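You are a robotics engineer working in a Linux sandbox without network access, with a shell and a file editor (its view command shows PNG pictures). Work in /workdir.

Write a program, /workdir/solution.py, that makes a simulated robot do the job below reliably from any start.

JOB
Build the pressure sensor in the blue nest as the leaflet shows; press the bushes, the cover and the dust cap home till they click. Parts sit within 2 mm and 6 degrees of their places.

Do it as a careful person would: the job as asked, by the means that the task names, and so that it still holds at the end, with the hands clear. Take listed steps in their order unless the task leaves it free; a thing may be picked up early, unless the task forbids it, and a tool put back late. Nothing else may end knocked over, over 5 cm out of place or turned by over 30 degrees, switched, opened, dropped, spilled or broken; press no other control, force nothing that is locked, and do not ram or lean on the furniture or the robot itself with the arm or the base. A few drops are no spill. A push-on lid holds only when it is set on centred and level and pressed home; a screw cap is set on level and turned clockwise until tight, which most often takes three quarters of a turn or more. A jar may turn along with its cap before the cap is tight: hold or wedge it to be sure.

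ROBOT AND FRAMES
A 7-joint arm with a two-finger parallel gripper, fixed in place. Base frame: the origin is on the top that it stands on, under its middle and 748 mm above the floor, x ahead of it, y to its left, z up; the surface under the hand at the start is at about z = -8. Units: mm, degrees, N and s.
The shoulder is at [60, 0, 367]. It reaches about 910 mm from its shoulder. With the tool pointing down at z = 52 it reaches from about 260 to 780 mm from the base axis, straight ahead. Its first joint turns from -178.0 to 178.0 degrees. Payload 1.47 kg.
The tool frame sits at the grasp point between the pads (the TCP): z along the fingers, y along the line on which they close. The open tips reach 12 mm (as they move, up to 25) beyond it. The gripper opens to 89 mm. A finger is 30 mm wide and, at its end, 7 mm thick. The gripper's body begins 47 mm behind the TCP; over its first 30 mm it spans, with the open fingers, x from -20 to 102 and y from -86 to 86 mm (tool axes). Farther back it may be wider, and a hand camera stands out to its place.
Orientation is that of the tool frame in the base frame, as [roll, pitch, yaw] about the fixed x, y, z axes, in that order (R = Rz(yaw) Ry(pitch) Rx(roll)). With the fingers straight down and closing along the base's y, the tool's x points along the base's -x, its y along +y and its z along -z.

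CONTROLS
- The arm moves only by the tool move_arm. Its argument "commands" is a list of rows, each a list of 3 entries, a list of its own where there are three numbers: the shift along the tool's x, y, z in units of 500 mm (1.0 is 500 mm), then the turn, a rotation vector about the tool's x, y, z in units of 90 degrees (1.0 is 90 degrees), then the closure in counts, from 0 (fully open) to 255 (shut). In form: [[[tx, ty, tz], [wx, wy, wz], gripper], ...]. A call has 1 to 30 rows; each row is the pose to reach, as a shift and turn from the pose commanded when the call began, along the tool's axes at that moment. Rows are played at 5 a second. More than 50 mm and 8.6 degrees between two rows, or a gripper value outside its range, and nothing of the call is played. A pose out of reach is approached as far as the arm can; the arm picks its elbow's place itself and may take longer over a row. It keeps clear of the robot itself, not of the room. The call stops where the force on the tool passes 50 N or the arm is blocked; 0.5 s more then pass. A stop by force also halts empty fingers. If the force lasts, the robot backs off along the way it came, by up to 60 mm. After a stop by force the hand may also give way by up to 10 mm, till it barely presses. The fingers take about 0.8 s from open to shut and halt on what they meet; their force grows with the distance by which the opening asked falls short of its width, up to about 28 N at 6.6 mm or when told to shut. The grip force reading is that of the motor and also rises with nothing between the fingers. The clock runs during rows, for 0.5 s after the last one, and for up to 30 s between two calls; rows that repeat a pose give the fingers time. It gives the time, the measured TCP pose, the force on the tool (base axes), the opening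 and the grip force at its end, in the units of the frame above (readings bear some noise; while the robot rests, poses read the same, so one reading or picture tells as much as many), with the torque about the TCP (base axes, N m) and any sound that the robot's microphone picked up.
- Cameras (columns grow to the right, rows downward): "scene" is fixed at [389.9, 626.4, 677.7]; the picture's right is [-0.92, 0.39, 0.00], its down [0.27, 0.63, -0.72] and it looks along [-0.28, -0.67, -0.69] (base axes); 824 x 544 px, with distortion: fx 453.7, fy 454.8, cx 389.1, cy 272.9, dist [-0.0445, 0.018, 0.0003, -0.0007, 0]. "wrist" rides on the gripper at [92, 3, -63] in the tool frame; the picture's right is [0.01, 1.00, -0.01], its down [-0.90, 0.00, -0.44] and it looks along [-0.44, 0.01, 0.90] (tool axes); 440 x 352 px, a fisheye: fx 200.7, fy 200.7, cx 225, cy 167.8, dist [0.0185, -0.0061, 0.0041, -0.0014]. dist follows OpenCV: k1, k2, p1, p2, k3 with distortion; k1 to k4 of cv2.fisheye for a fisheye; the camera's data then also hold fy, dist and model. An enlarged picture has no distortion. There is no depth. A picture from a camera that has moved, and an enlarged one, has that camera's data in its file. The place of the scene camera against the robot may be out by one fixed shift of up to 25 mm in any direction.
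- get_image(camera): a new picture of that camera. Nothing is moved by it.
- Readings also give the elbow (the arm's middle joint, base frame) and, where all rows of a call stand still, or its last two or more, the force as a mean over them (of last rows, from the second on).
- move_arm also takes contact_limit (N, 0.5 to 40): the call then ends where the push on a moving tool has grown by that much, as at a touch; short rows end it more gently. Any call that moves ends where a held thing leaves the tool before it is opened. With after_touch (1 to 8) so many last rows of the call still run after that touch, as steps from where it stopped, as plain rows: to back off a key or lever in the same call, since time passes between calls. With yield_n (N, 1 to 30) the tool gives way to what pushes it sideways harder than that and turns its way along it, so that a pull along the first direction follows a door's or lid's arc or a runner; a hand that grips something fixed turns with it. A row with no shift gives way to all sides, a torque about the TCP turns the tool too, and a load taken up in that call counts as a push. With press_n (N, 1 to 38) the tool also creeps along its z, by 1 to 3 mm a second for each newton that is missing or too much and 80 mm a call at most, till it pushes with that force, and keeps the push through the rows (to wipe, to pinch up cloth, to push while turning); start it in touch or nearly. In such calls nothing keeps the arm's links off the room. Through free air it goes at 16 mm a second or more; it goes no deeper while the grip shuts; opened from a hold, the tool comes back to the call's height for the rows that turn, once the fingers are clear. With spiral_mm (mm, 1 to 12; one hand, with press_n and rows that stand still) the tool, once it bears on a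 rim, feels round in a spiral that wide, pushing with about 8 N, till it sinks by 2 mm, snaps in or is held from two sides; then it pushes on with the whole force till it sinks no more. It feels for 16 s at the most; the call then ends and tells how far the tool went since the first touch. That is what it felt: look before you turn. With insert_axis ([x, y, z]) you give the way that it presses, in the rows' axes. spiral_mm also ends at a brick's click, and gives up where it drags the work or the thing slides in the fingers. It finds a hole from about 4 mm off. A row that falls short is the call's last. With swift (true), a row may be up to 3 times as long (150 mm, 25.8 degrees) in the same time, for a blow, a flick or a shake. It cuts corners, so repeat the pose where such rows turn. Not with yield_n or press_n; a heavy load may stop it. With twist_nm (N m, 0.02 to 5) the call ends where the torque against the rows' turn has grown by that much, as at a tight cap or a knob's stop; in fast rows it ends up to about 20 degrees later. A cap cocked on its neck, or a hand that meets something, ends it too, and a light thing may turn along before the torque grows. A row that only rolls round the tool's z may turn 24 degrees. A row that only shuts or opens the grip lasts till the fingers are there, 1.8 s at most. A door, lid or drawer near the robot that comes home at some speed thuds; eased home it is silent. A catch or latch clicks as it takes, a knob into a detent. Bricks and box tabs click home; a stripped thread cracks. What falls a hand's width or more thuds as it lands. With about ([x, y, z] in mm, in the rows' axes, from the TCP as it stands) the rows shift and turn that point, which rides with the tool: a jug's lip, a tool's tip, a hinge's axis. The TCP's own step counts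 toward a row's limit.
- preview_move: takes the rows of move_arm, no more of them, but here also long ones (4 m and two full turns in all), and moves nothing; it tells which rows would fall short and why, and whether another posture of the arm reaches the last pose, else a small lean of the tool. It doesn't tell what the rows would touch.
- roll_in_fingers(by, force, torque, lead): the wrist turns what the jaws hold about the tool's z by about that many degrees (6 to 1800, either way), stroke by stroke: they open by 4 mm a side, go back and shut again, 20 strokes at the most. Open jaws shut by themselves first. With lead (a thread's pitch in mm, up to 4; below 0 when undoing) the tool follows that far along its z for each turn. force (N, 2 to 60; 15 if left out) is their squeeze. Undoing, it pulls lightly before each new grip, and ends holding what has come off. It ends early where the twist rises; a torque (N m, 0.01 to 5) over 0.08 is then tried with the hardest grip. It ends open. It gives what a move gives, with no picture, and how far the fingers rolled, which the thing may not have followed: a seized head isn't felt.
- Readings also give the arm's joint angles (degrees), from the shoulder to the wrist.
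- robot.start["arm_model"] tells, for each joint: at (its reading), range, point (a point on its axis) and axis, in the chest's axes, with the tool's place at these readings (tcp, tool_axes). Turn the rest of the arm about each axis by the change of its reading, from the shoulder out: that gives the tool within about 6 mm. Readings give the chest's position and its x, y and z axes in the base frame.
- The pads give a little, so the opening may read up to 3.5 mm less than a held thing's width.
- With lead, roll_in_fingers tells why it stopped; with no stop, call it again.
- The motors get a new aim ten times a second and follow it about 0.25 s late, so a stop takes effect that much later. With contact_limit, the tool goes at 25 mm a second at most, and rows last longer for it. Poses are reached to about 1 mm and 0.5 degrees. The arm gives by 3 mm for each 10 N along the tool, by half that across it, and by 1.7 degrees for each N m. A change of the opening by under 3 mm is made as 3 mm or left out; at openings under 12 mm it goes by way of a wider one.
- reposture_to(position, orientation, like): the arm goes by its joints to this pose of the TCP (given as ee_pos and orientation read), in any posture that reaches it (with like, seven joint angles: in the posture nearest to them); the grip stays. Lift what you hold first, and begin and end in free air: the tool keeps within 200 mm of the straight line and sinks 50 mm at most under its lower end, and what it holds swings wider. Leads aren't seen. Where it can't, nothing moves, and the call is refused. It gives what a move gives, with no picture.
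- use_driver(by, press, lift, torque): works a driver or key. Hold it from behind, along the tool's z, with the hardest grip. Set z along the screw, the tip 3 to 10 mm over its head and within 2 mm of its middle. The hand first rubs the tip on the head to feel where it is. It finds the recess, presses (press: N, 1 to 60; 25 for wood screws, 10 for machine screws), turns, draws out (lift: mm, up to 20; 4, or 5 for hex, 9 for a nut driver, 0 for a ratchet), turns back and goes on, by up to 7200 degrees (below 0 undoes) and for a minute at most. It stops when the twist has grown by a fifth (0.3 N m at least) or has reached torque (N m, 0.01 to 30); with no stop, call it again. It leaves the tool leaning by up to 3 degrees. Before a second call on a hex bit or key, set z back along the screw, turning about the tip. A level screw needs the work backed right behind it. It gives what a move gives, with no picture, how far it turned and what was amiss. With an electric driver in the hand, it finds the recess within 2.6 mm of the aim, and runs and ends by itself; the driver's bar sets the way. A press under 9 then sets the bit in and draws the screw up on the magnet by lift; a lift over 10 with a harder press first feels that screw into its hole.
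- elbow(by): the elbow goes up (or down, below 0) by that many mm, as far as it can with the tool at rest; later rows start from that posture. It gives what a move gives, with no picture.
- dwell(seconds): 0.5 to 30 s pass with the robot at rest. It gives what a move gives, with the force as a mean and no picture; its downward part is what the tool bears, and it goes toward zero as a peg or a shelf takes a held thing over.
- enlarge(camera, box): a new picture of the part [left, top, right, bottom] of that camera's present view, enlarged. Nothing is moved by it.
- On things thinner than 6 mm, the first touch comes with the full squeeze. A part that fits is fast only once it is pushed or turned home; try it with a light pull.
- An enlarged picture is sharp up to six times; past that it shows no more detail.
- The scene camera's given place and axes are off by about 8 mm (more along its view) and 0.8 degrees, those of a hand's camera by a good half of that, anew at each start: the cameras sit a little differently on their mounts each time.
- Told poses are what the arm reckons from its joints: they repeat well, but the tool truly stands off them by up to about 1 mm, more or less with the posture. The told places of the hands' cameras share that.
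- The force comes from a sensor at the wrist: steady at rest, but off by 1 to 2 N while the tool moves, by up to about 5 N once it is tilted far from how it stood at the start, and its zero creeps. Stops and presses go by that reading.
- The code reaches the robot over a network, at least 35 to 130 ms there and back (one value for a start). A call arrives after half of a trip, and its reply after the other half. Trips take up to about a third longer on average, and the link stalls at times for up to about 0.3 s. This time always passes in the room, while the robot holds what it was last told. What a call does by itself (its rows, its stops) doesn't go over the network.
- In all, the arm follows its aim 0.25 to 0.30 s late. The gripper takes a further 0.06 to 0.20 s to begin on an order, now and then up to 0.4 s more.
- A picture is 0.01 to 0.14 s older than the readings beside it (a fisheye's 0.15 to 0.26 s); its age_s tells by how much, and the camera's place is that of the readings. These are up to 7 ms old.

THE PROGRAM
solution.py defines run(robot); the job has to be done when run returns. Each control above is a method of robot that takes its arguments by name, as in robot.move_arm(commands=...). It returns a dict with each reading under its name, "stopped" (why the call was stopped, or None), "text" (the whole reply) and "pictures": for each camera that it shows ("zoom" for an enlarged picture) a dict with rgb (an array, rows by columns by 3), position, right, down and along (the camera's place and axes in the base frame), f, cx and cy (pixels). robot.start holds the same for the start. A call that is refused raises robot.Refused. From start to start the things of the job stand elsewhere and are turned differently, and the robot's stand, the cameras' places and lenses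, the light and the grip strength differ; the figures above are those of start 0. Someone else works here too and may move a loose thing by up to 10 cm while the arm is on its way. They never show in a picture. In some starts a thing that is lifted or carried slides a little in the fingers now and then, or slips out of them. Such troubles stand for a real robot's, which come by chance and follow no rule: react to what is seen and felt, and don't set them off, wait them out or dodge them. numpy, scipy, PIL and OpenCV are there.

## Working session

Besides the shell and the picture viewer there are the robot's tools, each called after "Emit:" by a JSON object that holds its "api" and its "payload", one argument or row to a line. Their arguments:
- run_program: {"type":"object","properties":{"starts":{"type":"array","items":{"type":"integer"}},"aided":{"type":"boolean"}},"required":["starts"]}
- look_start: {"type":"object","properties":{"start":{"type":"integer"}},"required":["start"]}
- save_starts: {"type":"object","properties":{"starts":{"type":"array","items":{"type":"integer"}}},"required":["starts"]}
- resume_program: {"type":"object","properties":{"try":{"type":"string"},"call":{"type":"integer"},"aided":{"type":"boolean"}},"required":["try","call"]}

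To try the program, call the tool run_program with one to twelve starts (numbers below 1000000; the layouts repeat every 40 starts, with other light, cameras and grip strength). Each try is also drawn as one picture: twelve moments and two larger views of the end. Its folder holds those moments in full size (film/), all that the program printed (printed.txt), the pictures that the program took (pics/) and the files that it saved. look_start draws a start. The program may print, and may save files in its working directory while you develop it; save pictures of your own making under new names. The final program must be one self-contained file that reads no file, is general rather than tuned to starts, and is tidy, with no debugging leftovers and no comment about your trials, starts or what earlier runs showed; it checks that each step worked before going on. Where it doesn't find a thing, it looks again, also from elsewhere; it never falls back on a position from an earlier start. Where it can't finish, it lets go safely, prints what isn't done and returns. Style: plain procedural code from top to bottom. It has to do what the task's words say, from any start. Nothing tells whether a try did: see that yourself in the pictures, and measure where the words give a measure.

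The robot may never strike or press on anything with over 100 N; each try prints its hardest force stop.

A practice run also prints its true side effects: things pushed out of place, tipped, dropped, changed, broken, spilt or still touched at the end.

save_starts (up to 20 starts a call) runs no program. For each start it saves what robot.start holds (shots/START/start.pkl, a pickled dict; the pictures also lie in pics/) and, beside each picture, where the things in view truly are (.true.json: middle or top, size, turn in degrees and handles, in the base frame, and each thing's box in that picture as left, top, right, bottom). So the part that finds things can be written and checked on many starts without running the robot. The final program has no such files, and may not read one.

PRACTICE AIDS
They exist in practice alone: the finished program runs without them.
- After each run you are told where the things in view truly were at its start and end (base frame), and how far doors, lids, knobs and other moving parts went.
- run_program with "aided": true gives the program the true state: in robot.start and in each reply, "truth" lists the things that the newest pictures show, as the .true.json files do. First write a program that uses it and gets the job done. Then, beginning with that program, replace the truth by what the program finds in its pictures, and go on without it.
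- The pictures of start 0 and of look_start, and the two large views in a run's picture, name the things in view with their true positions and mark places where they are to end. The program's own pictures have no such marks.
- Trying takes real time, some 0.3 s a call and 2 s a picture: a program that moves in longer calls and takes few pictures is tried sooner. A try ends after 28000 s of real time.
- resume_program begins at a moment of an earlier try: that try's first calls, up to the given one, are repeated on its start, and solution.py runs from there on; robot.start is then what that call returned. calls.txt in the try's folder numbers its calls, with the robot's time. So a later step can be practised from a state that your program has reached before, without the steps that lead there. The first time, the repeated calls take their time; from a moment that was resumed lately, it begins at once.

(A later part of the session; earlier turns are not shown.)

```bash
cd /workdir && cat src/p3_vision.py src/p4_survey.py
```

```text
# ---------------------------------------------------------------- pictures

def camera_of(picture):
    """The camera's pose as the robot tells it."""
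    axes = np.column_stack([picture["right"], picture["down"], picture["along"]])
    return frame(picture["position"], Rotation.from_matrix(axes).as_rotvec(degrees=True))


def eye_of(picture):
    """The camera's pose with the measured error of its mount taken out."""
    return picture["told"] @ S["mount"]


def through_lens(lens, points):
    """Pixels of points in the camera's frame."""
    if lens.get("model") != "fisheye":
        return points[..., :2] / np.maximum(points[..., 2:], 1) * lens["f"] + (lens["cx"], lens["cy"])
    off = np.maximum(norm(points[..., :2], axis=-1, keepdims=True), 1e-9)
    angle = np.arctan2(off, points[..., 2:])
    bent = np.minimum(angle, 1.4) ** 2
    angle = angle * (1 + sum(k * bent ** (i + 1) for i, k in enumerate(lens["dist"])))
    return points[..., :2] / off * angle * (lens["f"], lens["fy"]) + (lens["cx"], lens["cy"])


def pixels_of(picture, points):
    return through_lens(picture, moved(inv(eye_of(picture)), points))


def sampled(image, pixels):
    return cv2.remap(image, pixels.astype(np.float32), None, cv2.INTER_LINEAR, borderMode=cv2.BORDER_REPLICATE)


def snap(point=None, radius=0.0):
    """A picture from the hand's camera: its whole view, or enlarged on a ball round a point."""
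    if point is None:
        reply = S["robot"].get_image(camera="wrist")
    else:
        seen = moved(inv(S["tool"] @ S["camera"] @ S["mount"]), point)
        size = np.array(S["lens"]["rgb"].shape[1::-1])
        half = int(np.clip(S["lens"]["f"] * np.arctan(radius / norm(seen)), 20, size[1] / 2))
        u, v = np.clip(through_lens(S["lens"], seen), half, size - half).astype(int).tolist()
        reply = S["robot"].enlarge(camera="wrist", box=[u - half, v - half, u + half, v + half])
    picture = dict(reply["pictures"]["wrist" if point is None else "zoom"])
    tool = frame(picture["position"] - (S["tool"] @ S["camera"])[:3, 3]) @ S["tool"]
    picture.update(told=camera_of(picture), hand=(hand_shape(S["width"]), tool))
    picture["smooth"] = cv2.GaussianBlur((picture["rgb"].astype(np.float32) / 255) ** 1.4, (0, 0), 0.8)
    picture["tint"] = (picture["smooth"] + 0.004) / (picture["smooth"].sum(2, keepdims=True) + 0.012) ** 0.75
    return picture


def stand_over(point, distance, turned=0.0, tilted=0.0):
    """Brings the camera that far from the point, where it sees it past the open fingers."""
    sight = moved(frame(turn=(0, -14, 0)), UP) * distance + (S["camera"] @ S["mount"])[:3, 3]
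    points = moving_points()
    options = itertools.product((0, 30, -30, 60, -60, 90, -90, 130, -130), (0, 10, -10, 20, -20, 30, 40, 50))
    for turn, tilt in sorted(options, key=lambda option: abs(option[0]) + 2 * abs(option[1])):
        pose = tool_frame(point, bearing(point - SHOULDER) + turned + turn, tilted + tilt) @ frame(-sight)
        eye = (pose @ S["camera"])[:3, 3]
        tall = [(S["shapes"][name], S["at"][name]) for name in ("robot", "leaflet") if name in S["at"]]
        if room_at(pose, points) > 16 and not hidden(np.array([point]), eye, tall)[0] and travel(pose):
            play([pose])
            return True
    return False


def top_view(picture, middle, half, step):
    """The picture as laid flat on the level of the middle: its colours, their places, and which are in view."""
    ticks = np.arange(-half, half, step)
    places = np.stack(np.meshgrid(ticks, ticks, 0.0), -1)[:, :, 0] + middle
    pixels = pixels_of(picture, places)
    inside = ((pixels > 0) & (pixels < np.array(picture["rgb"].shape[1::-1]) - 1)).all(-1)
    return sampled(picture["rgb"], pixels).astype(np.float32), places, inside


def outline(picture, form, pose, others=(), step=4.0):
    """Points on the edges of a shape that the picture can show: in its frame, as pixels, and their normals."""
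    points, normals = [], []
    for number, corners in enumerate(form["solids"] + form["loops"] + form["creases"]):
        pixels = pixels_of(picture, moved(pose, corners))
        order = np.arange(len(corners))
        if number < len(form["solids"]):
            order = cv2.convexHull(pixels.astype(np.float32), returnPoints=False).ravel()
        after = np.roll(order, -1)
        edges = pixels[after] - pixels[order]
        lengths = norm(edges, axis=1)
        ends = np.r_[0, np.cumsum(lengths)]
        along = np.arange(step / 2, min(ends[-1], 5000), step)
        i = np.searchsorted(ends, along) - 1
        share = ((along - ends[i]) / lengths[i])[:, None]
        points.append(corners[order[i]] * (1 - share) + corners[after[i]] * share)
        normals.append(edges[i, ::-1] * (1, -1) / lengths[i, None])
    points, normals = np.vstack(points), np.vstack(normals)
    places = moved(pose, points)
    pixels = pixels_of(picture, places)
    seen = ((pixels > 4) & (pixels < np.array(picture["rgb"].shape[1::-1]) - 5)).all(1)
    seen &= ~hidden(places, eye_of(picture)[:3, 3], [(form, pose)] + list(others))
    return points[seen], pixels[seen], normals[seen]


def nearest_edges(image, pixels, normals, reach):
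    """How far along each normal the likeliest edge lies, and whether there is one."""
    ticks = np.arange(-reach - 1, reach + 1.01, 0.5)
    lines = pixels[:, None] + normals[:, None] * ticks[:, None]
    across = normals[:, None, ::-1] * (1, -1)
    profile = sum(sampled(image, lines + across * side) for side in (-1.5, 0, 1.5)) / 3
    slope = 0.36 * norm(profile[:, 2:] - profile[:, :-2], axis=2) / (profile.mean((1, 2))[:, None] + 0.005) ** 0.64
    before, here, after, ticks = slope[:, :-2], slope[:, 1:-1], slope[:, 2:], ticks[2:-2]
    merit = ((here >= after) & (here > before)) * np.sqrt(here) * np.exp(-1.4 * (ticks / reach) ** 2)
    best = (np.arange(len(pixels)), merit.argmax(1))
    bend = np.minimum(before[best] - 2 * here[best] + after[best], -1e-9)
    return ticks[best[1]] + 0.25 * (before[best] - after[best]) / bend, (merit[best] > 0) & (here[best] > 0.012)


def adjust(views, spread, reaches):
    """Finds the small unknowns, of that spread, which lay shapes on the edges in pictures.

    A view is a picture, a shape, a function from the unknowns to its pose, and what may hide it.
    """
    spread = np.array(spread, float)
    unknowns = np.zeros(len(spread))
    for reach in reaches:
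        slopes, misses = [np.zeros((0, len(spread)))], [np.zeros(0)]
        for picture, form, place, others in views:
            points, pixels, normals = outline(picture, form, place(unknowns), others)
            if len(points) > 5:
                miss, found = nearest_edges(picture[form["layer"] if reach > 3 else "smooth"], pixels, normals, reach)
                nudged = [pixels_of(picture, moved(place(unknowns + 0.001 * nudge), points)) - pixels
                          for nudge in np.diag(spread)]
                slopes.append(1000 * (np.array(nudged) * normals).sum(2).T[found])
                misses.append(miss[found])
        slopes, misses = np.vstack(slopes), np.concatenate(misses)
        change = np.zeros(len(spread))
        for _ in range(12):
            weighted = slopes.T * 0.5 / (1 + ((slopes @ change - misses) / (0.25 * reach)) ** 2)
            change = np.linalg.solve(weighted @ slopes + np.eye(len(spread)), weighted @ misses - unknowns / spread)
        unknowns = unknowns + change * spread
    return unknowns


def edge_field(image, blur):
    """For each pixel the doubled direction across the edge there, of length up to 1 for a clear one."""
    dx, dy = (cv2.Sobel(image ** 0.36, cv2.CV_32F, i, 1 - i, scale=0.125) for i in (1, 0))
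    xx, yy, xy = (cv2.GaussianBlur(product.sum(2), (0, 0), blur) for product in (dx * dx, dy * dy, dx * dy))
    floor = 2 * np.median(xx + yy) + 0.008 ** 2
    return np.dstack([xx - yy, 2 * xy]) / (xx + yy + floor)[..., None]


def doubled(normals):
    return np.column_stack([normals[:, 0] ** 2 - normals[:, 1] ** 2, 2 * normals[:, 0] * normals[:, 1]])


def borne_out(picture, form, pose, others, layer):
    """For each point on the edges of a shape, whether the picture has such an edge there."""
    _, pixels, normals = outline(picture, form, pose, [picture["hand"]] + list(others))
    if len(pixels) < 12:
        return np.zeros(1000, bool)
    if layer + " field" not in picture:
        picture[layer + " field"] = edge_field(picture[layer], 0.8)
    miss, found = nearest_edges(picture[layer], pixels, normals, 3)
    aligned = (sampled(picture[layer + " field"], pixels[None])[0] * doubled(normals)).sum(1) > 0.5
    return found & aligned & (abs(miss) < 1.5)


def likeness(picture, form, pose, others=()):
    """The share of a shape's plain edges that the picture bears out."""
    return float(borne_out(picture, {**form, "creases": []}, pose, others, "smooth").mean())


def evidence(picture, form, pose, others=()):
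    """How much speaks for a pose: the edges borne out, less a part of all that should show."""
    return sum((borne_out(picture, form, pose, others, layer) - 0.3).sum() for layer in {"smooth", form["layer"]})


def refine(picture, form, pose, spread, others=(), reaches=(6, 4, 3, 2)):
    """The pose nearby that fits the picture; spread is for its shifts and turns along the base's axes."""
    def place(unknowns):
        return frame(pose[:3, 3] + unknowns[:3], unknowns[3:]) @ frame(-pose[:3, 3]) @ pose
    return place(adjust([(picture, form, place, [picture["hand"]] + list(others))], spread, reaches))


def best_fit(picture, form, pose, spread, others):
    """Refines a pose from several sides, since a fit can catch on the wrong one of two edges that run alongside."""
    fits = [refine(picture, form, pose, spread, others, (10, 8, 6, 4, 3, 2))]
    fits += [refine(picture, form, frame(shift) @ start, spread, others, (4, 3, 2))
             for start in (pose, fits[0]) for shift in circle(0, 0, 1.3, 0)[::4]]
    return max(fits, key=lambda fit: evidence(picture, form, fit, others))


def match(picture, form, guesses, reach, spread, others=(), keep=5):
    """Slides each guessed pose by up to reach mm on its level; gives the likeness and pose of the best fit."""
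    eye = eye_of(picture)
    pixel = max(moved(inv(eye) @ guesses[0], form["middle"])[2], 50) / picture["f"]
    shrink = min(1.0, pixel / min(form["size"] / 64, 1.0))
    span = int(reach / pixel * shrink) + 1
    small = cv2.resize(picture[form["layer"]], None, fx=shrink, fy=shrink, interpolation=cv2.INTER_AREA)
    field = np.pad(edge_field(small, 0.8), ((span, span + 1), (span, span + 1), (0, 0)))
    windows = np.lib.stride_tricks.sliding_window_view(field, (2 * span + 1, 2 * span + 1), (0, 1))
    ranked = []
    for guess in guesses:
        _, pixels, normals = outline(picture, form, guess, [picture["hand"]] + list(others), 2.5 / shrink)
        if len(pixels) > 12:
            u, v = ((pixels + 0.5) * shrink).astype(int).T
            score = np.tensordot(doubled(normals).astype(np.float32), windows[v, u], 2) / len(pixels) ** 0.5
            shift = (np.array(np.unravel_index(score.argmax(), score.shape))[::-1] - span) / shrink
            middle = moved(guess, form["middle"])
            ray = eye[:3, :3] @ np.r_[pixels_of(picture, middle) + shift - (picture["cx"], picture["cy"]), picture["f"]]
            there = eye[:3, 3] + ray * (middle[2] - eye[2, 3]) / ray[2]
            ranked.append((score.max(), frame(there - middle) @ guess))
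    ranked.sort(key=lambda entry: -entry[0])
    fits = [refine(picture, form, pose, spread, others, (2 + 2 / shrink, 2 + 1 / shrink, 3, 2))
            for _, pose in ranked[:keep]] or guesses[:1]
    pose = max(fits, key=lambda fit: evidence(picture, form, fit, others))
    return likeness(picture, form, pose, others), pose


# ---------------------------------------------------------------- the bench

def blueness(colours):
    return (colours[..., 2] - colours[..., 0]) / (colours[..., 2] + colours[..., 0] + 20.0)


def nest_in(picture, middle, half):
    """Where a nest of nominal size would stand to look as it does in the picture, or None."""
    step = half / 200
    colours, places, inside = top_view(picture, middle, half, step)
    blue = blueness(colours)
    mask = (blue > np.median(blue[inside & (colours.min(2) > 90)]) + 0.17) & inside
    eye = eye_of(picture)[:3, 3]
    best = (0.45, None)
    for contour in cv2.findContours(mask.astype(np.uint8), cv2.RETR_EXTERNAL, cv2.CHAIN_APPROX_NONE)[0]:
        (u, v), sides, angle = cv2.minAreaRect(contour)
        ratios = np.sort(sides) * step / (128, 160)
        if (abs(ratios - 1.03) < 0.22).all():
            centre = eye + (places[int(v), int(u)] - eye) / ratios.mean()
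            for yaw in np.array([0, 180]) + angle + 90 * (sides[0] < sides[1]):
                view = picture if half < 200 else snap(centre, 120)
                pose = refine(view, S["shapes"]["nest"], frame(centre, (0, 0, yaw)), (9, 9, 20, 0.5, 0.5, 4),
                              reaches=(16, 12, 8, 6, 4, 3, 2))
                best = max(best, (likeness(view, S["shapes"]["nest"], pose), pose), key=lambda entry: entry[0])
    return best[1]


def find_nest():
    """Looks down on the bench from one side after another till the nest shows."""
    for radius, side in itertools.product((330, 480), (10, 55, -40, 95, -85)):
        pose = tool_frame(polar(radius, side, 340), side)
        if travel(pose):
            play([pose])
            picture = snap()
            nest = nest_in(picture, polar(radius + 50, side, 8), 450)
            if nest is not None:
                eye = eye_of(picture)[:3, 3]
                nest[:3, 3] = eye + (nest[:3, 3] - eye) * (eye[2] - 8) / (eye[2] - nest[2, 3])
                S["at"]["nest"] = frame(nest[:3, 3], (0, 0, bearing(nest[:3, 0])))
                return True
    return False


def find_leaflet():
    """Finds the leaflet's easel behind the nest by its three dark blue pictures, to keep clear of it."""
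    nest = S["at"]["nest"]
    S["at"]["leaflet"] = nest @ frame((0, 330, -12))
    poses = np.array([nest @ frame((x, y, -12), (0, 0, yaw))
                      for x in range(-240, 241, 8) for y in range(250, 491, 8) for yaw in range(-21, 22, 3)])
    face = frame((0, -97, 0), (63.7, 0, 0))
    plates = np.array([(-147, 231, 0), (49, 52, 0), (150, 52, 0)])[:, None]
    for x, tilt in ((0, 60), (-120, 50), (120, 50)):
        point = moved(nest, (x, 270, 130))
        if stand_over(point, 400, wrapped(bearing(nest[:3, 1]) - bearing(point - SHOULDER)), tilt):
            picture = snap()
            blue = blueness(picture["rgb"].astype(np.float32))
            blue = cv2.GaussianBlur(np.clip(blue - np.median(blue), 0.1, 0.3), (0, 0), 1.5)
            contrast = 0
            for sign, size in ((1, (33, 20, 0)), (-1, (50, 40, 0))):
                probes = moved(face, plates + circle(0, 0, 1, 0)[::2] * size).reshape(-1, 3)
                pixels = pixels_of(picture, probes @ poses[:, :3, :3].swapaxes(1, 2) + poses[:, None, :3, 3])
                contrast += sign * sampled(blue, pixels).reshape(-1, 3, 16).mean(2)
            score = contrast.mean(1) + contrast.min(1)
            if score.max() > 0.09:
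                S["at"]["leaflet"] = poses[score.argmax()]
                return True
    return False


def fit_mount(pictures):
    """Finds the camera's mount, the nest's pose and the parts' scale from views of the nest."""
    nest, form, marks = S["at"]["nest"], S["shapes"]["nest"], rectangle(-60, 60, -60, 60, 0)
    sights = [(picture, nest_in(picture, nest[:3, 3], 160)) for picture in pictures]
    sights = [(picture, seen) for picture, seen in sights if seen is not None]
    if len(sights) < 4:
        return False

    def nest_pose(x):
        return nest @ frame(x[6:9], (0, 0, x[9]))

    def misses(x):
        return np.ravel([moved(p["told"] @ frame(x[:3], x[3:6]), moved(inv(p["told"]) @ seen, marks) * (1 + x[10]))
                         - moved(nest_pose(x), marks * (1 + x[10])) for p, seen in sights])

    def as_told(told, change):
        x = rough + change
        return told @ inv(frame(x[:3], x[3:6])) @ inv(told) @ nest_pose(x) @ np.diag([1 + x[10]] * 3 + [1])

    rough = least_squares(misses, np.zeros(11), loss="soft_l1").x
    views = [(p, form, functools.partial(as_told, p["told"]), [p["hand"]]) for p, _ in sights]
    fine = rough + adjust(views, [3] * 3 + [1] * 3 + [3] * 3 + [1, 0.02], (6, 4, 3, 2, 2))
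    S.update(mount=frame(fine[:3], fine[3:6]), scale=1 + fine[10], shapes=draw_shapes(1 + fine[10]))
    S["at"]["nest"] = nest_pose(fine)
    print("CAL", (fine - rough).round(2), fine.round(3), [round(likeness(p, S["shapes"]["nest"], S["at"]["nest"]), 2) for p, _ in sights])  # DEV
    return all(likeness(p, S["shapes"]["nest"], S["at"]["nest"]) > 0.4 for p, _ in sights)


def calibrate():
    """Looks at the nest from several sides, then ties the heights seen to the fingertips by a touch on it."""
    middle = S["at"]["nest"][:3, 3]
    S.update(mount=np.eye(4), shapes=draw_shapes(1.0))
    views = ((230, 0, 35), (340, 0, 0), (230, -90, 0), (230, 90, 0), (190, 0, 0))
    if not fit_mount([snap(middle, 125) for view in views if stand_over(middle, *view)]):
        return False
    middle = S["at"]["nest"][:3, 3]
    S["table"] = middle[2] - 12 * S["scale"]
    touch = tool_frame(middle + UP * fingertip(0), bearing(middle - SHOULDER))
    open_to(0)
    if not travel(raised(touch, 25)) or not glide(raised(touch, 5)) or glide(raised(touch, -6), 1, contact_limit=2.5):
        return False
    play([S["aim"]] * 6, press_n=4)
    error = S["tool"][2, 3] - touch[2, 3]
    print("TOUCH", round(error, 2))  # DEV
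    glide(raised(touch, 40))
    S["mount"] = inv(S["camera"]) @ frame(-UP * error) @ S["camera"] @ S["mount"]
    S["at"]["nest"] = raised(S["at"]["nest"], error)
    S["table"] += error
    return True


def begin(robot):
    S.clear()
    S.update(robot=robot, arm=robot.start["arm_model"], lens=robot.start["pictures"]["wrist"], mount=np.eye(4),
             shapes=draw_shapes(1.0), at={"robot": np.eye(4)}, table=0.0, held=None, closure=None, done=[], tried=[],
             seated=False, stand=None)
    note(robot.start)
    S["aim"] = S["tool"].copy()
    S["camera"] = inv(S["tool"]) @ camera_of(S["lens"])
    open_to(WIDE)
```

```bash
cd /workdir && cat src/p5_find.py
```

```text
# ---------------------------------------------------------------- finding the parts

def shape_of(name):
    return S["shapes"][kind_of(name)]


def middle_of(name):
    return moved(S["at"][name], shape_of(name)["middle"])


def corners_of(name):
    return moved(S["at"][name], shape_of(name)["corners"])


def level_at(point):
    """The height of the bench, the tray or the nest under a point."""
    for name, half, top in (("tray", (125, 70), 8), ("nest", (80, 64), 0)):
        if name in S["at"] and (abs(moved(inv(S["at"][name]), point)[:2]) < np.multiply(half, S["scale"])).all():
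            return S["at"][name][2, 3] + top * S["scale"]
    return S["table"]


def surface_behind(point, eye, *but):
    """Where the line of sight through a point meets the bench or what stands on it."""
    heights = S["table"] + np.arange(90, -0.1, -0.5)
    points = eye + np.outer((heights - eye[2]) / (point[2] - eye[2]), point - eye)
    behind = hidden(points, eye, surroundings("robot", "leaflet", *but))
    return points[behind.argmax() if behind.any() else -1]


def resting(kind, attitude, point, level):
    """The pose of a part in that attitude which rests on the level with its middle over the point."""
    form, turn = S["shapes"][kind], frame(turn=turn_of(attitude))
    x, y, _ = point - moved(turn, form["middle"])
    return frame((x, y, level - moved(turn, form["corners"])[:, 2].min())) @ turn


def grown(mask, size):
    return cv2.dilate(mask.astype(np.uint8), np.ones((size, size), np.uint8)) > 0


def blots_in(picture, middle, half):
    """Coloured and dark patches that may be parts, each as a place and the kinds that it may be."""
    colours, places, inside = top_view(picture, np.r_[middle[:2], S["table"] + 12], half, 2.0)
    eye = eye_of(picture)[:3, 3]

    def behind(things):
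        mask = hidden(places[::2, ::2].reshape(-1, 3), eye, things).reshape(inside[::2, ::2].shape)
        mask = cv2.resize(mask.astype(np.uint8), inside.shape[::-1], interpolation=cv2.INTER_NEAREST)
        return grown(mask, 9)

    inside &= ~behind([picture["hand"]] + [(shape_of(name), S["at"][name]) for name in ("robot", "leaflet")])
    if inside.sum() < 500:
        return []
    nest = behind([(shape_of("nest"), raised(S["at"]["nest"], 8))])
    colours = cv2.GaussianBlur(colours / np.median(colours[inside & ~nest], 0), (0, 0), 0.7)
    hue, saturation, value = cv2.split(cv2.cvtColor(colours, cv2.COLOR_RGB2HSV))
    blots = []
    for centre, least, join in ((128, 0.25, 4), (218, 0.33, 6), (28, 0.33, 2)):
        mask = inside & (saturation > least) & (abs(wrapped(hue - centre)) < 48) & ~(nest & (centre == 218))
        count, labels = cv2.connectedComponents(grown(mask, join).astype(np.uint8))
        for blot in (mask & (labels == label) for label in range(1, count)):
            if 18 < blot.sum() < 1200:
                tint = centre + np.median(wrapped(hue[blot] - centre))
                kinds = [kind for kind in HUES if abs(tint - HUES[kind]) < (20 if centre < 90 else 45)]
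                points = places[blot]
                ends = np.array_split(points[points[:, points.std(0).argmax()].argsort()], 2)
                pair = centre < 90 and np.ptp(points, axis=0).max() > 36
                blots += [(part.mean(0), kinds) for part in (ends if pair else [points])]
    plain = inside & ~nest & ~grown(saturation > 0.33, 3)
    light = np.log(np.minimum(value, 1.15) + 0.03)
    dark = cv2.morphologyEx(light * plain, cv2.MORPH_BLACKHAT, np.ones((51, 51), np.uint8))
    rough = cv2.morphologyEx(light, cv2.MORPH_GRADIENT, np.ones((3, 3), np.uint8))
    dark, rough = (cv2.GaussianBlur(np.minimum(layer, 0.5) * plain, (0, 0), 13) for layer in (dark, rough))
    peaks = (dark == cv2.dilate(dark, np.ones((25, 25), np.uint8))) & (dark > 0.14) & (rough > 0.075)
    return blots + [(place, ["housing", "cover"]) for place in places[peaks]]


def recognise(picture, kind, place, reach):
    """The likeness, or 0 if it is not there, and the pose of a part near the place: upright, tumbled or propped up."""
    form, eye = S["shapes"][kind], eye_of(picture)[:3, 3]
    others = [(shape_of(name), S["at"][name]) for name in ["nest"] + S["done"]]
    level = surface_behind(place, eye, *[name for name in STEPS if kind_of(name) == kind])[2]
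    if kind in STANDS and "tray" not in S["at"]:
        level = S["table"] + STANDS[kind][2] * S["scale"]
    point = eye + (place - eye) * np.clip((level + form["middle"][2] - eye[2]) / (place[2] - eye[2]), 0.7, 1.4)

    def fit(angle):
        period = PERIODS[kind] or 1
        sides, yaws = (range(0, period, 90), range(0, 360, 6)) if angle % 180 else ([0], range(0, period, 6))
        guesses = [resting(kind, spin(yaw) @ frame(turn=moved(spin(side), (angle, 0, 0))), point, level)
                   for side in sides for yaw in yaws]
        return match(picture, form, guesses, reach, (3, 3, 5, 4, 4, 4) if angle else (3, 3, 5, 0.3, 0.3, 4), others)[1]

    handled = S["done"] or S["tried"]
    fits = [fit(angle) for angle in (0,) + (LEANS[kind] if handled or kind in HUES else ())]
    if handled and max(likeness(picture, form, pose, others) for pose in fits) < 0.75:
        fits += [fit(angle) for angle in (15, 35, 60) + (85,) * (kind == "seal")]
    pose = max(fits, key=lambda pose: evidence(picture, form, pose, others) * (1.15 if lean(pose) < 3 else 1))
    print("   rec", picture["id"], kind, [(round(lean(f)), round(likeness(picture, form, f), 2), round(evidence(picture, form, f))) for f in fits])  # DEV
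    share = likeness(picture, form, pose, others)
    enough = 0.71 if lean(pose) > 5 else 0.6
    return share * (share > enough and in_view(picture, kind, pose, others)), pose


def coloured(picture, kind, pixels):
    """Which of these rows of pixels have the colour of that kind of part."""
    hue, saturation, value = cv2.split(cv2.cvtColor(sampled(picture["smooth"], pixels), cv2.COLOR_RGB2HSV))
    if kind in HUES:
        return (saturation > (0.52 if HUES[kind] < 90 else 0.35)) & (abs(wrapped(hue - HUES[kind])) < 45)
    return (saturation < 0.55) & (value < (0.26 if kind == "cover" else 1)) | (value < 0.1)


def in_view(picture, kind, pose, others):
    """Whether a part at this pose is on top of the bench, shows enough, and has its colour in the picture."""
    form, hiding = S["shapes"][kind], [picture["hand"]] + others
    if moved(pose, form["corners"])[:, 2].min() < S["table"] - 8:
        return False
    _, pixels, normals = outline(picture, form, pose, hiding)
    if len(pixels) <= 0.3 * len(outline(picture, form, pose, hiding[:1])[1]):
        return False
    if "spine" in form:
        # Its seat has the same outline, so its colour has to show all the way round.
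        points = moved(pose, form["spine"])
        shown = ~hidden(points - 2 * UP, eye_of(picture)[:3, 3], hiding)
        return (shown & coloured(picture, kind, pixels_of(picture, points)[None])).mean() > 0.6 * max(shown.mean(), 0.4)
    if kind in HUES:
        return coloured(picture, kind, pixels + np.multiply.outer((-3, 3), normals)).any(0).mean() > 0.3
    inward = pixels_of(picture, moved(pose, form["middle"])) - pixels
    return coloured(picture, kind, pixels + np.multiply.outer((0.15, 0.4, 0.65), inward)).mean() > 0.85


def examine(place, kinds, reach):
    """Whether a close picture of a place shows a part of one of these kinds; it is noted if it was missing."""
    picture = snap(place, reach + 0.5 * max(shape_of(kind)["size"] for kind in kinds))
    fits = [recognise(picture, kind, place, reach) + (kind,) for kind in kinds]
    share, pose, kind = max(fits, key=lambda fit: fit[0])
    names = [name for name in STEPS if kind_of(name) == kind]
    missing = [name for name in names if name not in S["at"]]
    if missing and share and all(norm((S["at"][name] - pose)[:2, 3]) > 12 for name in names if name in S["at"]):
        S["at"][missing[0]] = pose
        report(missing[0], [picture], share)  # DEV
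    return share > 0


def search(point, turned=0):
    """Looks over the bench round a point and notes the parts that were not known there."""
    point = polar(np.clip(radius_of(point), 260, 720), np.clip(bearing(point - SHOULDER), -100, 105), S["table"])
    if not stand_over(point, 400, turned):
        return
    picture = snap(point, 230)
    eye = eye_of(picture)[:3, 3]
    for place, kinds in blots_in(picture, point, 320):
        names = [name for name in STEPS if kind_of(name) in kinds]
        known = [name for name in names if name in S["at"]]
        gaps = [norm(np.cross(middle_of(name) - eye, place - eye)) / norm(place - eye) - 0.5 * shape_of(name)["size"]
                for name in known]
        if known != names and min(gaps, default=99) > 3:
            # Shadows can draw a dark patch well off its part.
            for reach in (35, 70) if "housing" in kinds else (20,):
                if examine(place, kinds, reach):
                    break


def search_anew(point):
    """Forgets the parts on the bench round a point, since they may have been moved, and looks for them again."""
    for name in STEPS:
        if name in S["at"] and norm(middle_of(name) - point) < 120 < norm(middle_of(name) - middle_of("nest")):
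            del S["at"][name]
    search(point)


def find_tray():
    """Finds the kitting tray from the soft parts that it holds."""
    guesses = []
    for a, b in itertools.combinations([name for name in STANDS if name in S["at"]], 2):
        turn = spin(bearing(middle_of(b) - middle_of(a)) - bearing(np.subtract(STANDS[b], STANDS[a])))
        x, y, _ = middle_of(a) - moved(turn, STANDS[a]) * S["scale"]
        guesses.append(frame((x, y, S["table"])) @ turn)
    for tilt in (0, 25):
        if guesses and "tray" not in S["at"] and stand_over(guesses[0][:3, 3], 280, 0, tilt):
            share, pose = match(snap(guesses[0][:3, 3], 150), shape_of("tray"), guesses, 5, (3, 3, 0.2, 0.1, 0.1, 3))
            print("TRAY", round(share, 2))  # DEV
            if share > 0.4:
                S["at"]["tray"] = pose


def search_bench(names, turned=0):
    """Goes over the bench, patch by patch, till these parts are found."""
    patches = ((300, -110), (300, 110), (0, 110), (0, -110), (-280, 40), (-280, -150), (460, 0), (150, 0), (-150, 0),
               (-430, 100), (150, -240), (150, 220), (-150, 220), (460, 220), (460, -220))
    for x, y in patches:
        if any(name not in S["at"] for name in names):
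            search(moved(S["at"]["nest"], (x, y, 0)), turned)
    return all(name in S["at"] for name in names)


def neighbours(*names):
    """What may hide some of these parts."""
    return surroundings(*names, "robot", "leaflet", "tray")


def close_up(name, margin=4):
    return snap(middle_of(name), 0.6 * shape_of(name)["size"] + margin)


def levelled(pose):
    return frame(pose[:3, 3], (0, 0, bearing(pose[:3, 0])))


def turned_over(form, pose, turn):
    """The pose of a shape after a turn about its own middle."""
    return pose @ frame(form["middle"], turn) @ frame(-form["middle"])


def slid_to(picture, pose, height):
    """A pose moved along the line of sight to that height."""
    ray = pose[:3, 3] - eye_of(picture)[:3, 3]
    return frame(ray * (height - pose[2, 3]) / ray[2]) @ pose


def fit_upright(picture, form, pose, level, others):
    """Fits an upright part that rests on a known level; its size in the picture has a say in its height."""
    pose = best_fit(picture, form, slid_to(picture, levelled(pose), level), (1, 1, 1, 0.01, 0.01, 1), others)
    pose = slid_to(picture, pose, level + np.clip((pose[2, 3] - level) / 2, -0.35, 0.35))
    return refine(picture, form, pose, (1, 1, 0.001, 0.01, 0.01, 1), others, (4, 3, 2))


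def in_nest(pose):
    return bool(norm((pose[:3, 3] - middle_of("nest"))[:2]) < 60)


def second_thoughts(picture, kind, pose, others):
    """A pose that fits clearly better than this poor fit, if there is one: nearer, farther, or in another attitude."""
    form = S["shapes"][kind]
    fits = []
    for tilt in [(0, 0, 0)] + [*circle(0, 0, 11, 0)[::8], *circle(0, 0, 23, 0)[::4]] * in_nest(pose):
        depths = [slid_to(picture, pose @ frame(turn=tilt), pose[2, 3] + rise) for rise in range(-15, 16, 3)]
        fits.append(best_fit(picture, form, match(picture, form, depths, 4, FREE, others)[1], FREE, others))
    found, tumbled = recognise(picture, kind, moved(pose, form["middle"]), 14)
    best = max(fits + [tumbled] * bool(found), key=lambda fit: evidence(picture, form, fit, others))
    return best if evidence(picture, form, best, others) > 1.15 * evidence(picture, form, pose, others) else pose


def sight(name):
    """Fits a part's pose to a close picture of it.  True if it is there."""
    kind, form, others = kind_of(name), shape_of(name), neighbours(name)
    entry = STEPS[name][2] * in_nest(S["at"][name])
    picture = close_up(name, 6 + 0.3 * entry)
    guesses = [raised(S["at"][name], height) for height in np.arange(0, entry + 2, 3)]
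    pose = best_fit(picture, form, match(picture, form, guesses, 8, FREE, others)[1], FREE, others)
    if likeness(picture, form, pose, others) < (0.8 if kind in HUES else 0.6) or lean(pose) > 25:
        pose = second_thoughts(picture, kind, pose, others)
    turns = [UP * angle for angle in range(90, PERIODS[kind], 90)]
    turns += [(180, 0, 0)] * (lean(pose) > 25 and kind not in STANDS)
    turned = [best_fit(picture, form, turned_over(form, pose, turn), FREE, others) for turn in turns]
    pose = max([pose] + turned, key=lambda fit: evidence(picture, form, fit, others))
    if kind == "seal" and clearance(moved(pose, form["spine"]), others) < -1:
        # A ring looks the same tipped either way from the line of sight, but it cannot be inside another thing.
        ray = moved(inv(pose), eye_of(picture)[:3, 3]) - form["middle"]
        mirrored = best_fit(picture, form, turned_over(form, pose, 180 * ray / norm(ray)), FREE, others)
        pose = max(pose, mirrored, key=lambda fit: clearance(moved(fit, form["spine"]), others))
    share = likeness(picture, form, pose, others)
    level = min(level_at(pose[:3, 3]), S["table"] + 15 * S["scale"], key=lambda z: abs(z - pose[2, 3]))
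    if S["seated"] and in_nest(pose):
        # Fewer of its edges show once it is home, so that pose needs less evidence.
        seat = nearest_seat(name, pose)
        home = fit_upright(picture, form, seat, seat[2, 3], others)
        if evidence(picture, form, home, others) > 0.75 * evidence(picture, form, pose, others):
            pose = home
    elif lean(pose) < 7 and abs(pose[2, 3] - level) < 5 and not in_nest(pose):
        upright = fit_upright(picture, form, pose, level, others)
        if likeness(picture, form, upright, others) > share - 0.12:
            pose = upright
    if not PERIODS[kind]:
        pose = pose @ spin(-turn_of(inv(S["at"][name]) @ pose)[2])
    there = share > 0.5 and in_view(picture, kind, pose, others)
    if there:
        S["at"][name] = pose
    report(name, [picture], share)  # DEV
    return there


def locate(name):
    """Finds a part: where it was last seen, else round that spot, else on the nest or anywhere on the bench."""
    for turned in (0, 30, -60, 90, 0):
        places = [seats_of(name)[0][:3, 3]] + list(moved(S["at"]["nest"], rectangle(-50, 50, -40, 40, 5)))
        if name in S["at"]:
            places.insert(0, middle_of(name))
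            if any(stand_over(places[0], 170, *view) and sight(name) for view in ((turned, -15), (turned + 50, 5))):
                return True
            del S["at"][name]
            search_anew(places[0])
        for place in places:
            if name not in S["at"] and stand_over(place, 300, turned):
                examine(place, [kind_of(name)], 48)
        search_bench([name], turned)
    return False
```

```bash
cd /workdir && sed -n 1,300p src/p6_hand.py
```

```text
# ---------------------------------------------------------------- planning

def seats_of(name, heading=None):
    """The poses in which a part is home; a round one is turned as the heading says, or every way."""
    parent, place = STEPS[name][:2]
    seat = S["at"][parent] @ frame(np.multiply(place, S["scale"]))
    period = PERIODS[kind_of(name)]
    if not period and heading is not None:
        return [seat @ spin(heading - bearing(seat[:3, 0]))]
    return [seat @ spin(turn) for turn in range(0, 360, period or 15)]


def nearest_seat(name, pose):
    return min(seats_of(name, bearing(pose[:3, 0])), key=lambda seat: norm(turn_of(inv(seat) @ pose)))


def misfit(name):
    """A part's seat, and the part's pose in that seat as it is seen from here."""
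    pose = S["at"][name]
    seat = nearest_seat(name, pose)
    return seat, inv(see_seat(name, seat) if norm((seat - pose)[:2, 3]) < 8 else seat) @ pose


def awkwardness(tool, opening, things):
    """What it costs to bring the open hand down to this pose, or infinity where it cannot be done."""
    points = moved(raised(tool, 2), hand_points(opening))
    if points[:, 2].min() < S["table"] + 0.3:
        return np.inf
    room = clearance(points, things, 6)
    if room < 0.8 or clearance(points, [(shape_of("leaflet"), S["at"]["leaflet"])]) < 15:
        return np.inf
    beside = clearance(np.vstack([points, points + 9 * UP]), [(shape_of("robot"), S["at"]["robot"])], 15)
    if beside < 2.5 or posture(tool) is None or posture(backed(tool, LIFT)) is None:
        return np.inf
    tried = sum(norm((tool - other)[:3, 3]) < 13 and norm(turn_of(inv(other) @ tool)) < 20 for other in S["tried"])
    twist = abs(wrapped(bearing(tool[:3, 1]) + 90 - bearing(tool[:3, 3] - SHOULDER)))
    return twist / 45 + 4 / room + (15 - beside) / 3 + 20 * (beside < 6) + 4 * tried


def slant(tool):
    """What it costs that the fingers do not point straight down."""
    return 20 * (1 + tool[2, 2])


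def fingertips_on(spot, tilt, opening):
    """The tool's pose with the fingertips on a spot: flat, or tilted onto their corners."""
    return spot @ frame(turn=(0, tilt, 0)) @ frame((14 * np.sign(tilt), 0, -fingertip(opening)))


def grips_on(name, tilts):
    """Yields the ways in which the fingers can close on a part: cost, the tool's pose, and the width there."""
    for rank, (spot, depth, width, headings) in enumerate(GRIPS[kind_of(name)]):
        spot, depth, width = (np.multiply(value, S["scale"]) for value in (spot, depth, width))
        for heading, tilt in itertools.product(headings, tilts):
            axes = S["at"][name] @ tool_frame(spot, heading, tilt)
            if abs(axes[2, 1]) > 0.72 or axes[2, 2] > -0.4:
                continue
            # Tilted fingers best take the part near their lower corner, and less deep if that corner needs the room.
            for share, shallow in itertools.product((1, 0.5, 0), (0, 0.5, 1)) if tilt else [(0, 0)]:
                corner, less = share * np.clip(30 * axes[2, 0], -12, 12), shallow * (depth - 1.75)
                tool = axes @ frame((corner, 0, depth - less - fingertip(width)))
                yield slant(tool) + 3 * shallow + rank // 2 + rank / 10, tool, width


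def holds_on(name, grips):
    """The handiest of these grips that can be made: cost, the part's pose in the tool, width and opening."""
    holds, things, others = [], surroundings(), surroundings(name)
    for cost, tool, width in sorted(grips, key=lambda grip: grip[0]):
        if cost == np.inf or len(holds) > 120:
            break
        closing = moved(tool, hand_points(width + 2))
        if clearance(closing, [(shape_of(name), S["at"][name])]) <= 0 or clearance(closing + UP, others, 1) <= 0:
            continue
        for gap in (11, 6):
            opening = max(width + gap, 12.5)
            total = cost + awkwardness(tool, opening, things) + 10 / gap
            if total < np.inf:
                holds.append((total, inv(tool) @ S["at"][name], width, opening))
                break
    return sorted(holds, key=lambda hold: hold[0])


def best_seat(name, grasp, width):
    """The cost and pose of the seat that is handiest for a part held like this."""
    let_go = max(STEPS[name][3], 0) * S["scale"]
    things = surroundings(name, "ring")
    return min(((awkwardness(raised(seat @ inv(grasp), let_go), max(width + 6, 12.5), things), seat)
                for seat in seats_of(name)), key=lambda option: option[0])


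def over_stand(otherwise):
    """Where to let a squashed seal go so that it drops on its stand, whose pin keeps it round in the next grip."""
    stand, S["stand"] = S["stand"], None
    places = [raised(stand, 4.7 * S["scale"]) @ spin(turn) for turn in ROUND] if stand is not None else []
    options = [(awkwardness(place @ inv(S["grasp"]), S["grip width"] + 7, surroundings()), place) for place in places]
    return min([(np.inf, otherwise)] + options, key=lambda option: option[0])[1]


def free_spots(name, point):
    """Places on the bench with room for a part and the fingers, the nearest to the point first."""
    spots = [moved(S["at"]["nest"], (x, y, 0)) for x in range(-360, 481, 30) for y in range(-210, 211, 30)]
    spots = [np.r_[spot[:2], S["table"]] for spot in spots if 330 < radius_of(spot) < 580 and abs(bearing(spot)) < 80]
    reach = 0.5 * shape_of(name)["size"] + 35
    disc = np.vstack([circle(0, 0, radius, 1) for radius in np.arange(reach, 0, -9)])
    things = surroundings(name)
    spots = [spot for spot in spots if clearance(spot + disc, things, 6) > 5]
    return sorted(spots, key=lambda spot: norm(spot - point))[:12:2]


def fall(name, grasp, attitude):
    """How far over the bench a part held like this, in that attitude, still is when the hand reaches the bench."""
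    up = (attitude @ inv(grasp))[2]
    hand = (np.reshape(hand_boxes(20), (-1, 3, 2)) * up[:3, None]).min(2).sum(1).min() + up[3]
    return max(moved(attitude, shape_of(name)["corners"])[:, 2].min() - hand, 0)


def release(name, grasp, angle):
    """The cost and the attitude in which a part held like this is best let go, to settle gently at that lean."""
    options, slack = [(np.inf, None)], 27 if angle else SLACKS[kind_of(name)]
    for share, side in itertools.product(np.linspace(0, 1, 4), (1, -1)):
        attitude = frame(turn=side * (angle + share * slack) * grasp[1, :3])
        height = fall(name, grasp, attitude)
        if height < 7:
            options.append((slant(attitude @ inv(grasp)) + 1.5 * height + 6 * share ** 2, attitude))
    return min(options, key=lambda option: option[0])


def places_for(name, grasp, opening, angle, spots):
    """Yields the poses on these spots in which a part held like this can be let go, to settle at that lean."""
    things, (cost, attitude) = surroundings(name), release(name, grasp, angle)
    for spot, turn in itertools.product(spots, (0, 30, -30, 60, -60, 90, -90, 135, -135, 180)) if cost < np.inf else ():
        handy = spin(turn + bearing(spot - SHOULDER) - bearing(middle_of("nest") - SHOULDER)) @ S["at"]["nest"]
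        place = resting(kind_of(name), handy @ attitude, spot, S["table"] + fall(name, grasp, attitude))
        if awkwardness(place @ inv(grasp), opening, things) < 4.6:
            yield place


def ways_down(name, angles):
    """Yields ways to set a part down on the bench at one of these leans, the handiest first: a hold and a place."""
    for angle in angles:
        spots = free_spots(name, middle_of(name))
        grips = [(cost + release(name, inv(tool) @ S["at"][name], angle)[0], tool, width)
                 for cost, tool, width in grips_on(name, range(-180, 180, 10))]
        for hold in holds_on(name, grips)[:20]:
            for place in places_for(name, hold[1], hold[3], angle, spots):
                yield hold, place


def leans_of(name):
    return (0,) + LEANS[kind_of(name)]


def way_on(name):
    """A hold that takes a part straight home, with no place; else a hold and a place that right it; else None."""
    leaning = lean(S["at"][name])
    for tilts in ((0,), (10, -10, 20, -20)) if leaning < 30 else ():
        holds = holds_on(name, grips_on(name, tilts))
        options = [(hold[0] + best_seat(name, *hold[1:3])[0], hold) for hold in holds[:24]]
        cost, hold = min(options + [(np.inf, None)], key=lambda option: option[0])
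        if cost < 20:
            return hold, None
    return next(ways_down(name, [angle for angle in leans_of(name) if angle < leaning - 25]), None)


def plan_for(name):
    """The way on for a part, or else a hold and a place from which there is one; None if it cannot be gripped."""
    # A fit that sinks a little into what the part lies on would leave no room for the fingertips.
    middle = middle_of(name)
    level = max(level_at(middle), surface_behind(middle, middle + 500 * UP, name)[2])
    sunk = level + 0.3 - corners_of(name)[:, 2].min()
    pose = S["at"][name] = raised(S["at"][name], sunk * (0 < sunk < 3))
    plan = way_on(name)
    if plan:
        return plan
    plans = list(itertools.islice(ways_down(name, [angle for angle in leans_of(name) if angle < lean(pose) + 40]), 40))
    for plan in plans + plans[:1]:
        S["at"][name] = plan[1]
        if way_on(name):
            break
    S["at"][name] = pose
    return plan


def way_out(name):
    """A pose of the shut fingers on top of a part, and a shift that takes it away from what hems it in; or None."""
    things, middle, corners = surroundings(name), middle_of(name), corners_of(name)
    core = middle + 0.9 * (corners - middle) + 1.5 * UP
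    form, pose = min(things, key=lambda thing: clearance(core, [thing]))
    shifts = [shift for step in circle(0, 0, 3, 0) for shift in itertools.takewhile(
        lambda shift: clearance(core + shift, things, 1) > 0, np.outer(range(1, 13), step)) if norm(shift) > 8]
    shifts.sort(key=lambda shift: -norm(middle + shift - moved(pose, form["middle"])))
    bodies = moved(S["at"][name], [centre for centre, _ in shape_of(name)["balls"]])
    top = max((surface_behind(body, body + 500 * UP) for body in bodies), key=lambda point: point[2])
    tools = [fingertips_on(tool_frame(top, heading), tilt, 0) for heading in ROUND for tilt in (20, -20, 40, -40)]
    costs = [awkwardness(raised(tool, -4), 0, things) + slant(tool) for tool in tools]
    tools = [tools[i] for i in np.argsort(costs)[:20] if costs[i] < np.inf]
    for shift, tool in itertools.product(shifts[:80:2], tools):
        points = moved(raised(tool, -2), hand_points(0))
        if all(clearance(points + share * shift, things, 1) > 0.5 for share in (1, 0.75, 0.5, 0.25)):
            return tool, shift
    return None


# ---------------------------------------------------------------- handling

def gripping():
    return S["width"] > 0.8 and S["reply"]["gripper_force"] > 0.8


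def holding():
    """Whether the part is still between the fingers; if not, it is noted as lying under them."""
    if S["held"] and (abs(S["width"] - S["grip width"]) > 2 or "left the tool" in str(S["reply"]["stopped"])):
        play([S["aim"]] * 4)
    if S["held"] and not gripping():
        name, pose = S["held"], S["tool"] @ S["grasp"]
        below = surface_behind(pose[:3, 3], pose[:3, 3] + 500 * UP)
        print("LOST", name, S["width"], pose[:3, 3].round())  # DEV
        S["at"][name], S["held"] = resting(kind_of(name), pose, below, below[2]), None
        glide(raised(S["aim"], 30), 5)
        open_to(60)
    return bool(S["held"])


def pick(name, hold):
    """Grips a part and lifts it.  True if the fingers got hold of it."""
    _, grasp, width, opening = hold
    S["tried"].append(S["at"][name] @ inv(grasp))
    open_to(opening)
    if not travel(backed(S["tried"][-1], LIFT)):
        return False
    play([S["aim"]])
    if not sight(name):
        return False
    tool = S["at"][name] @ inv(grasp)
    if norm(turn_of(inv(S["aim"]) @ tool)) > 15:
        return False
    glide(backed(tool, LIFT))
    unloaded = S["reply"]["ft_force"][2]
    if glide(backed(tool, 5), 4, contact_limit=4):
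        touching = not glide(tool, 1.2, contact_limit=3) or S["reply"]["ft_force"][2] > unloaded + 1.2
        if touching and (width > 27 or name == "seal"):
            ease_off(unloaded, 0.8)
    print("  at grip", S["reply"]["ft_force"], (S["tool"] - tool)[2, 3].round(2), "slant", round(180 - lean(tool)))  # DEV
    # A rubber ring that is squashed flat creeps out, and fingers that shut from wide apart dip toward the bench.
    shut = width - RUBBER.get(name, 9) if name in RUBBER or width > 27 else 0
    # Pads that snap shut on the very edge of a part would drive it into what it lies on.
    overlap = -clearance(moved(backed(S["tool"], 1.2), hand_points(width - 1.5)), [(shape_of(name), S["at"][name])])
    print("  overlap", round(overlap, 2))  # DEV
    if (inv(S["tool"]) @ tool)[2, 3] < 3 and (shut or overlap > 0):
        open_to(shut)
        play([S["aim"]])
        print("  grip", round(width, 1), S["width"], (inv(tool) @ S["tool"])[:3, 3].round(1))  # DEV
        soft = name in RUBBER and S["reply"]["gripper_force"] < 8
        if gripping() and (soft or S["width"] > width - 3.8) and S["width"] < width + 1.2:
            pose = S["at"].pop(name)
            S.update({"held": name, "grasp": inv(S["tool"]) @ pose, "grip width": width})
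            S["grasp"][1, 3] = grasp[1, 3]
            if name == "seal" and not squashed() and not in_nest(pose) and lean(pose) < 3:
                S["stand"] = pose
        else:
            ease_off(unloaded)
            open_to(opening)
    if not S["held"] or glide(raised(S["aim"], 11), 4):
        glide(raised(backed(tool, LIFT - 11), 11), 12)
    return bool(S["held"])


def let_go():
    """Opens the fingers a little and draws them up and away."""
    name, width = S["held"], max(S["grip width"], S["width"])
    S["at"][name], S["held"] = S["tool"] @ S["grasp"], None
    if name == "gasket":
        # The inner finger is close to the board's sensing cell, and must not take the board along as it rises.
        open_to(width + 5)
        glide(S["aim"] @ frame((0, -2 * np.sign(S["grasp"][1, 3]), 0)))
    else:
        open_to(width + 6.5)
    glide(raised(S["aim"], 10), 4)
    glide(raised(S["aim"], LIFT - 10))


def put_away():
    """Lowers whatever is still held onto what is under it, and lets go."""
    if S["held"]:
        glide(raised(S["aim"], S["table"] - S["aim"][2, 3]), 4, contact_limit=4)
        let_go()


def squashed():
    return S["held"] in RUBBER and S["width"] < S["grip width"] - 2


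def held_shape():
    """The shape of the held part; a rubber ring is as narrow as the fingers have made it."""
    if not squashed():
        return shape_of(S["held"])
    squash = np.diag([1, (S["width"] + 0.6) / S["grip width"], 1, 1])
    return joined([(shape_of(S["held"]), inv(S["grasp"]) @ squash @ S["grasp"])])
```

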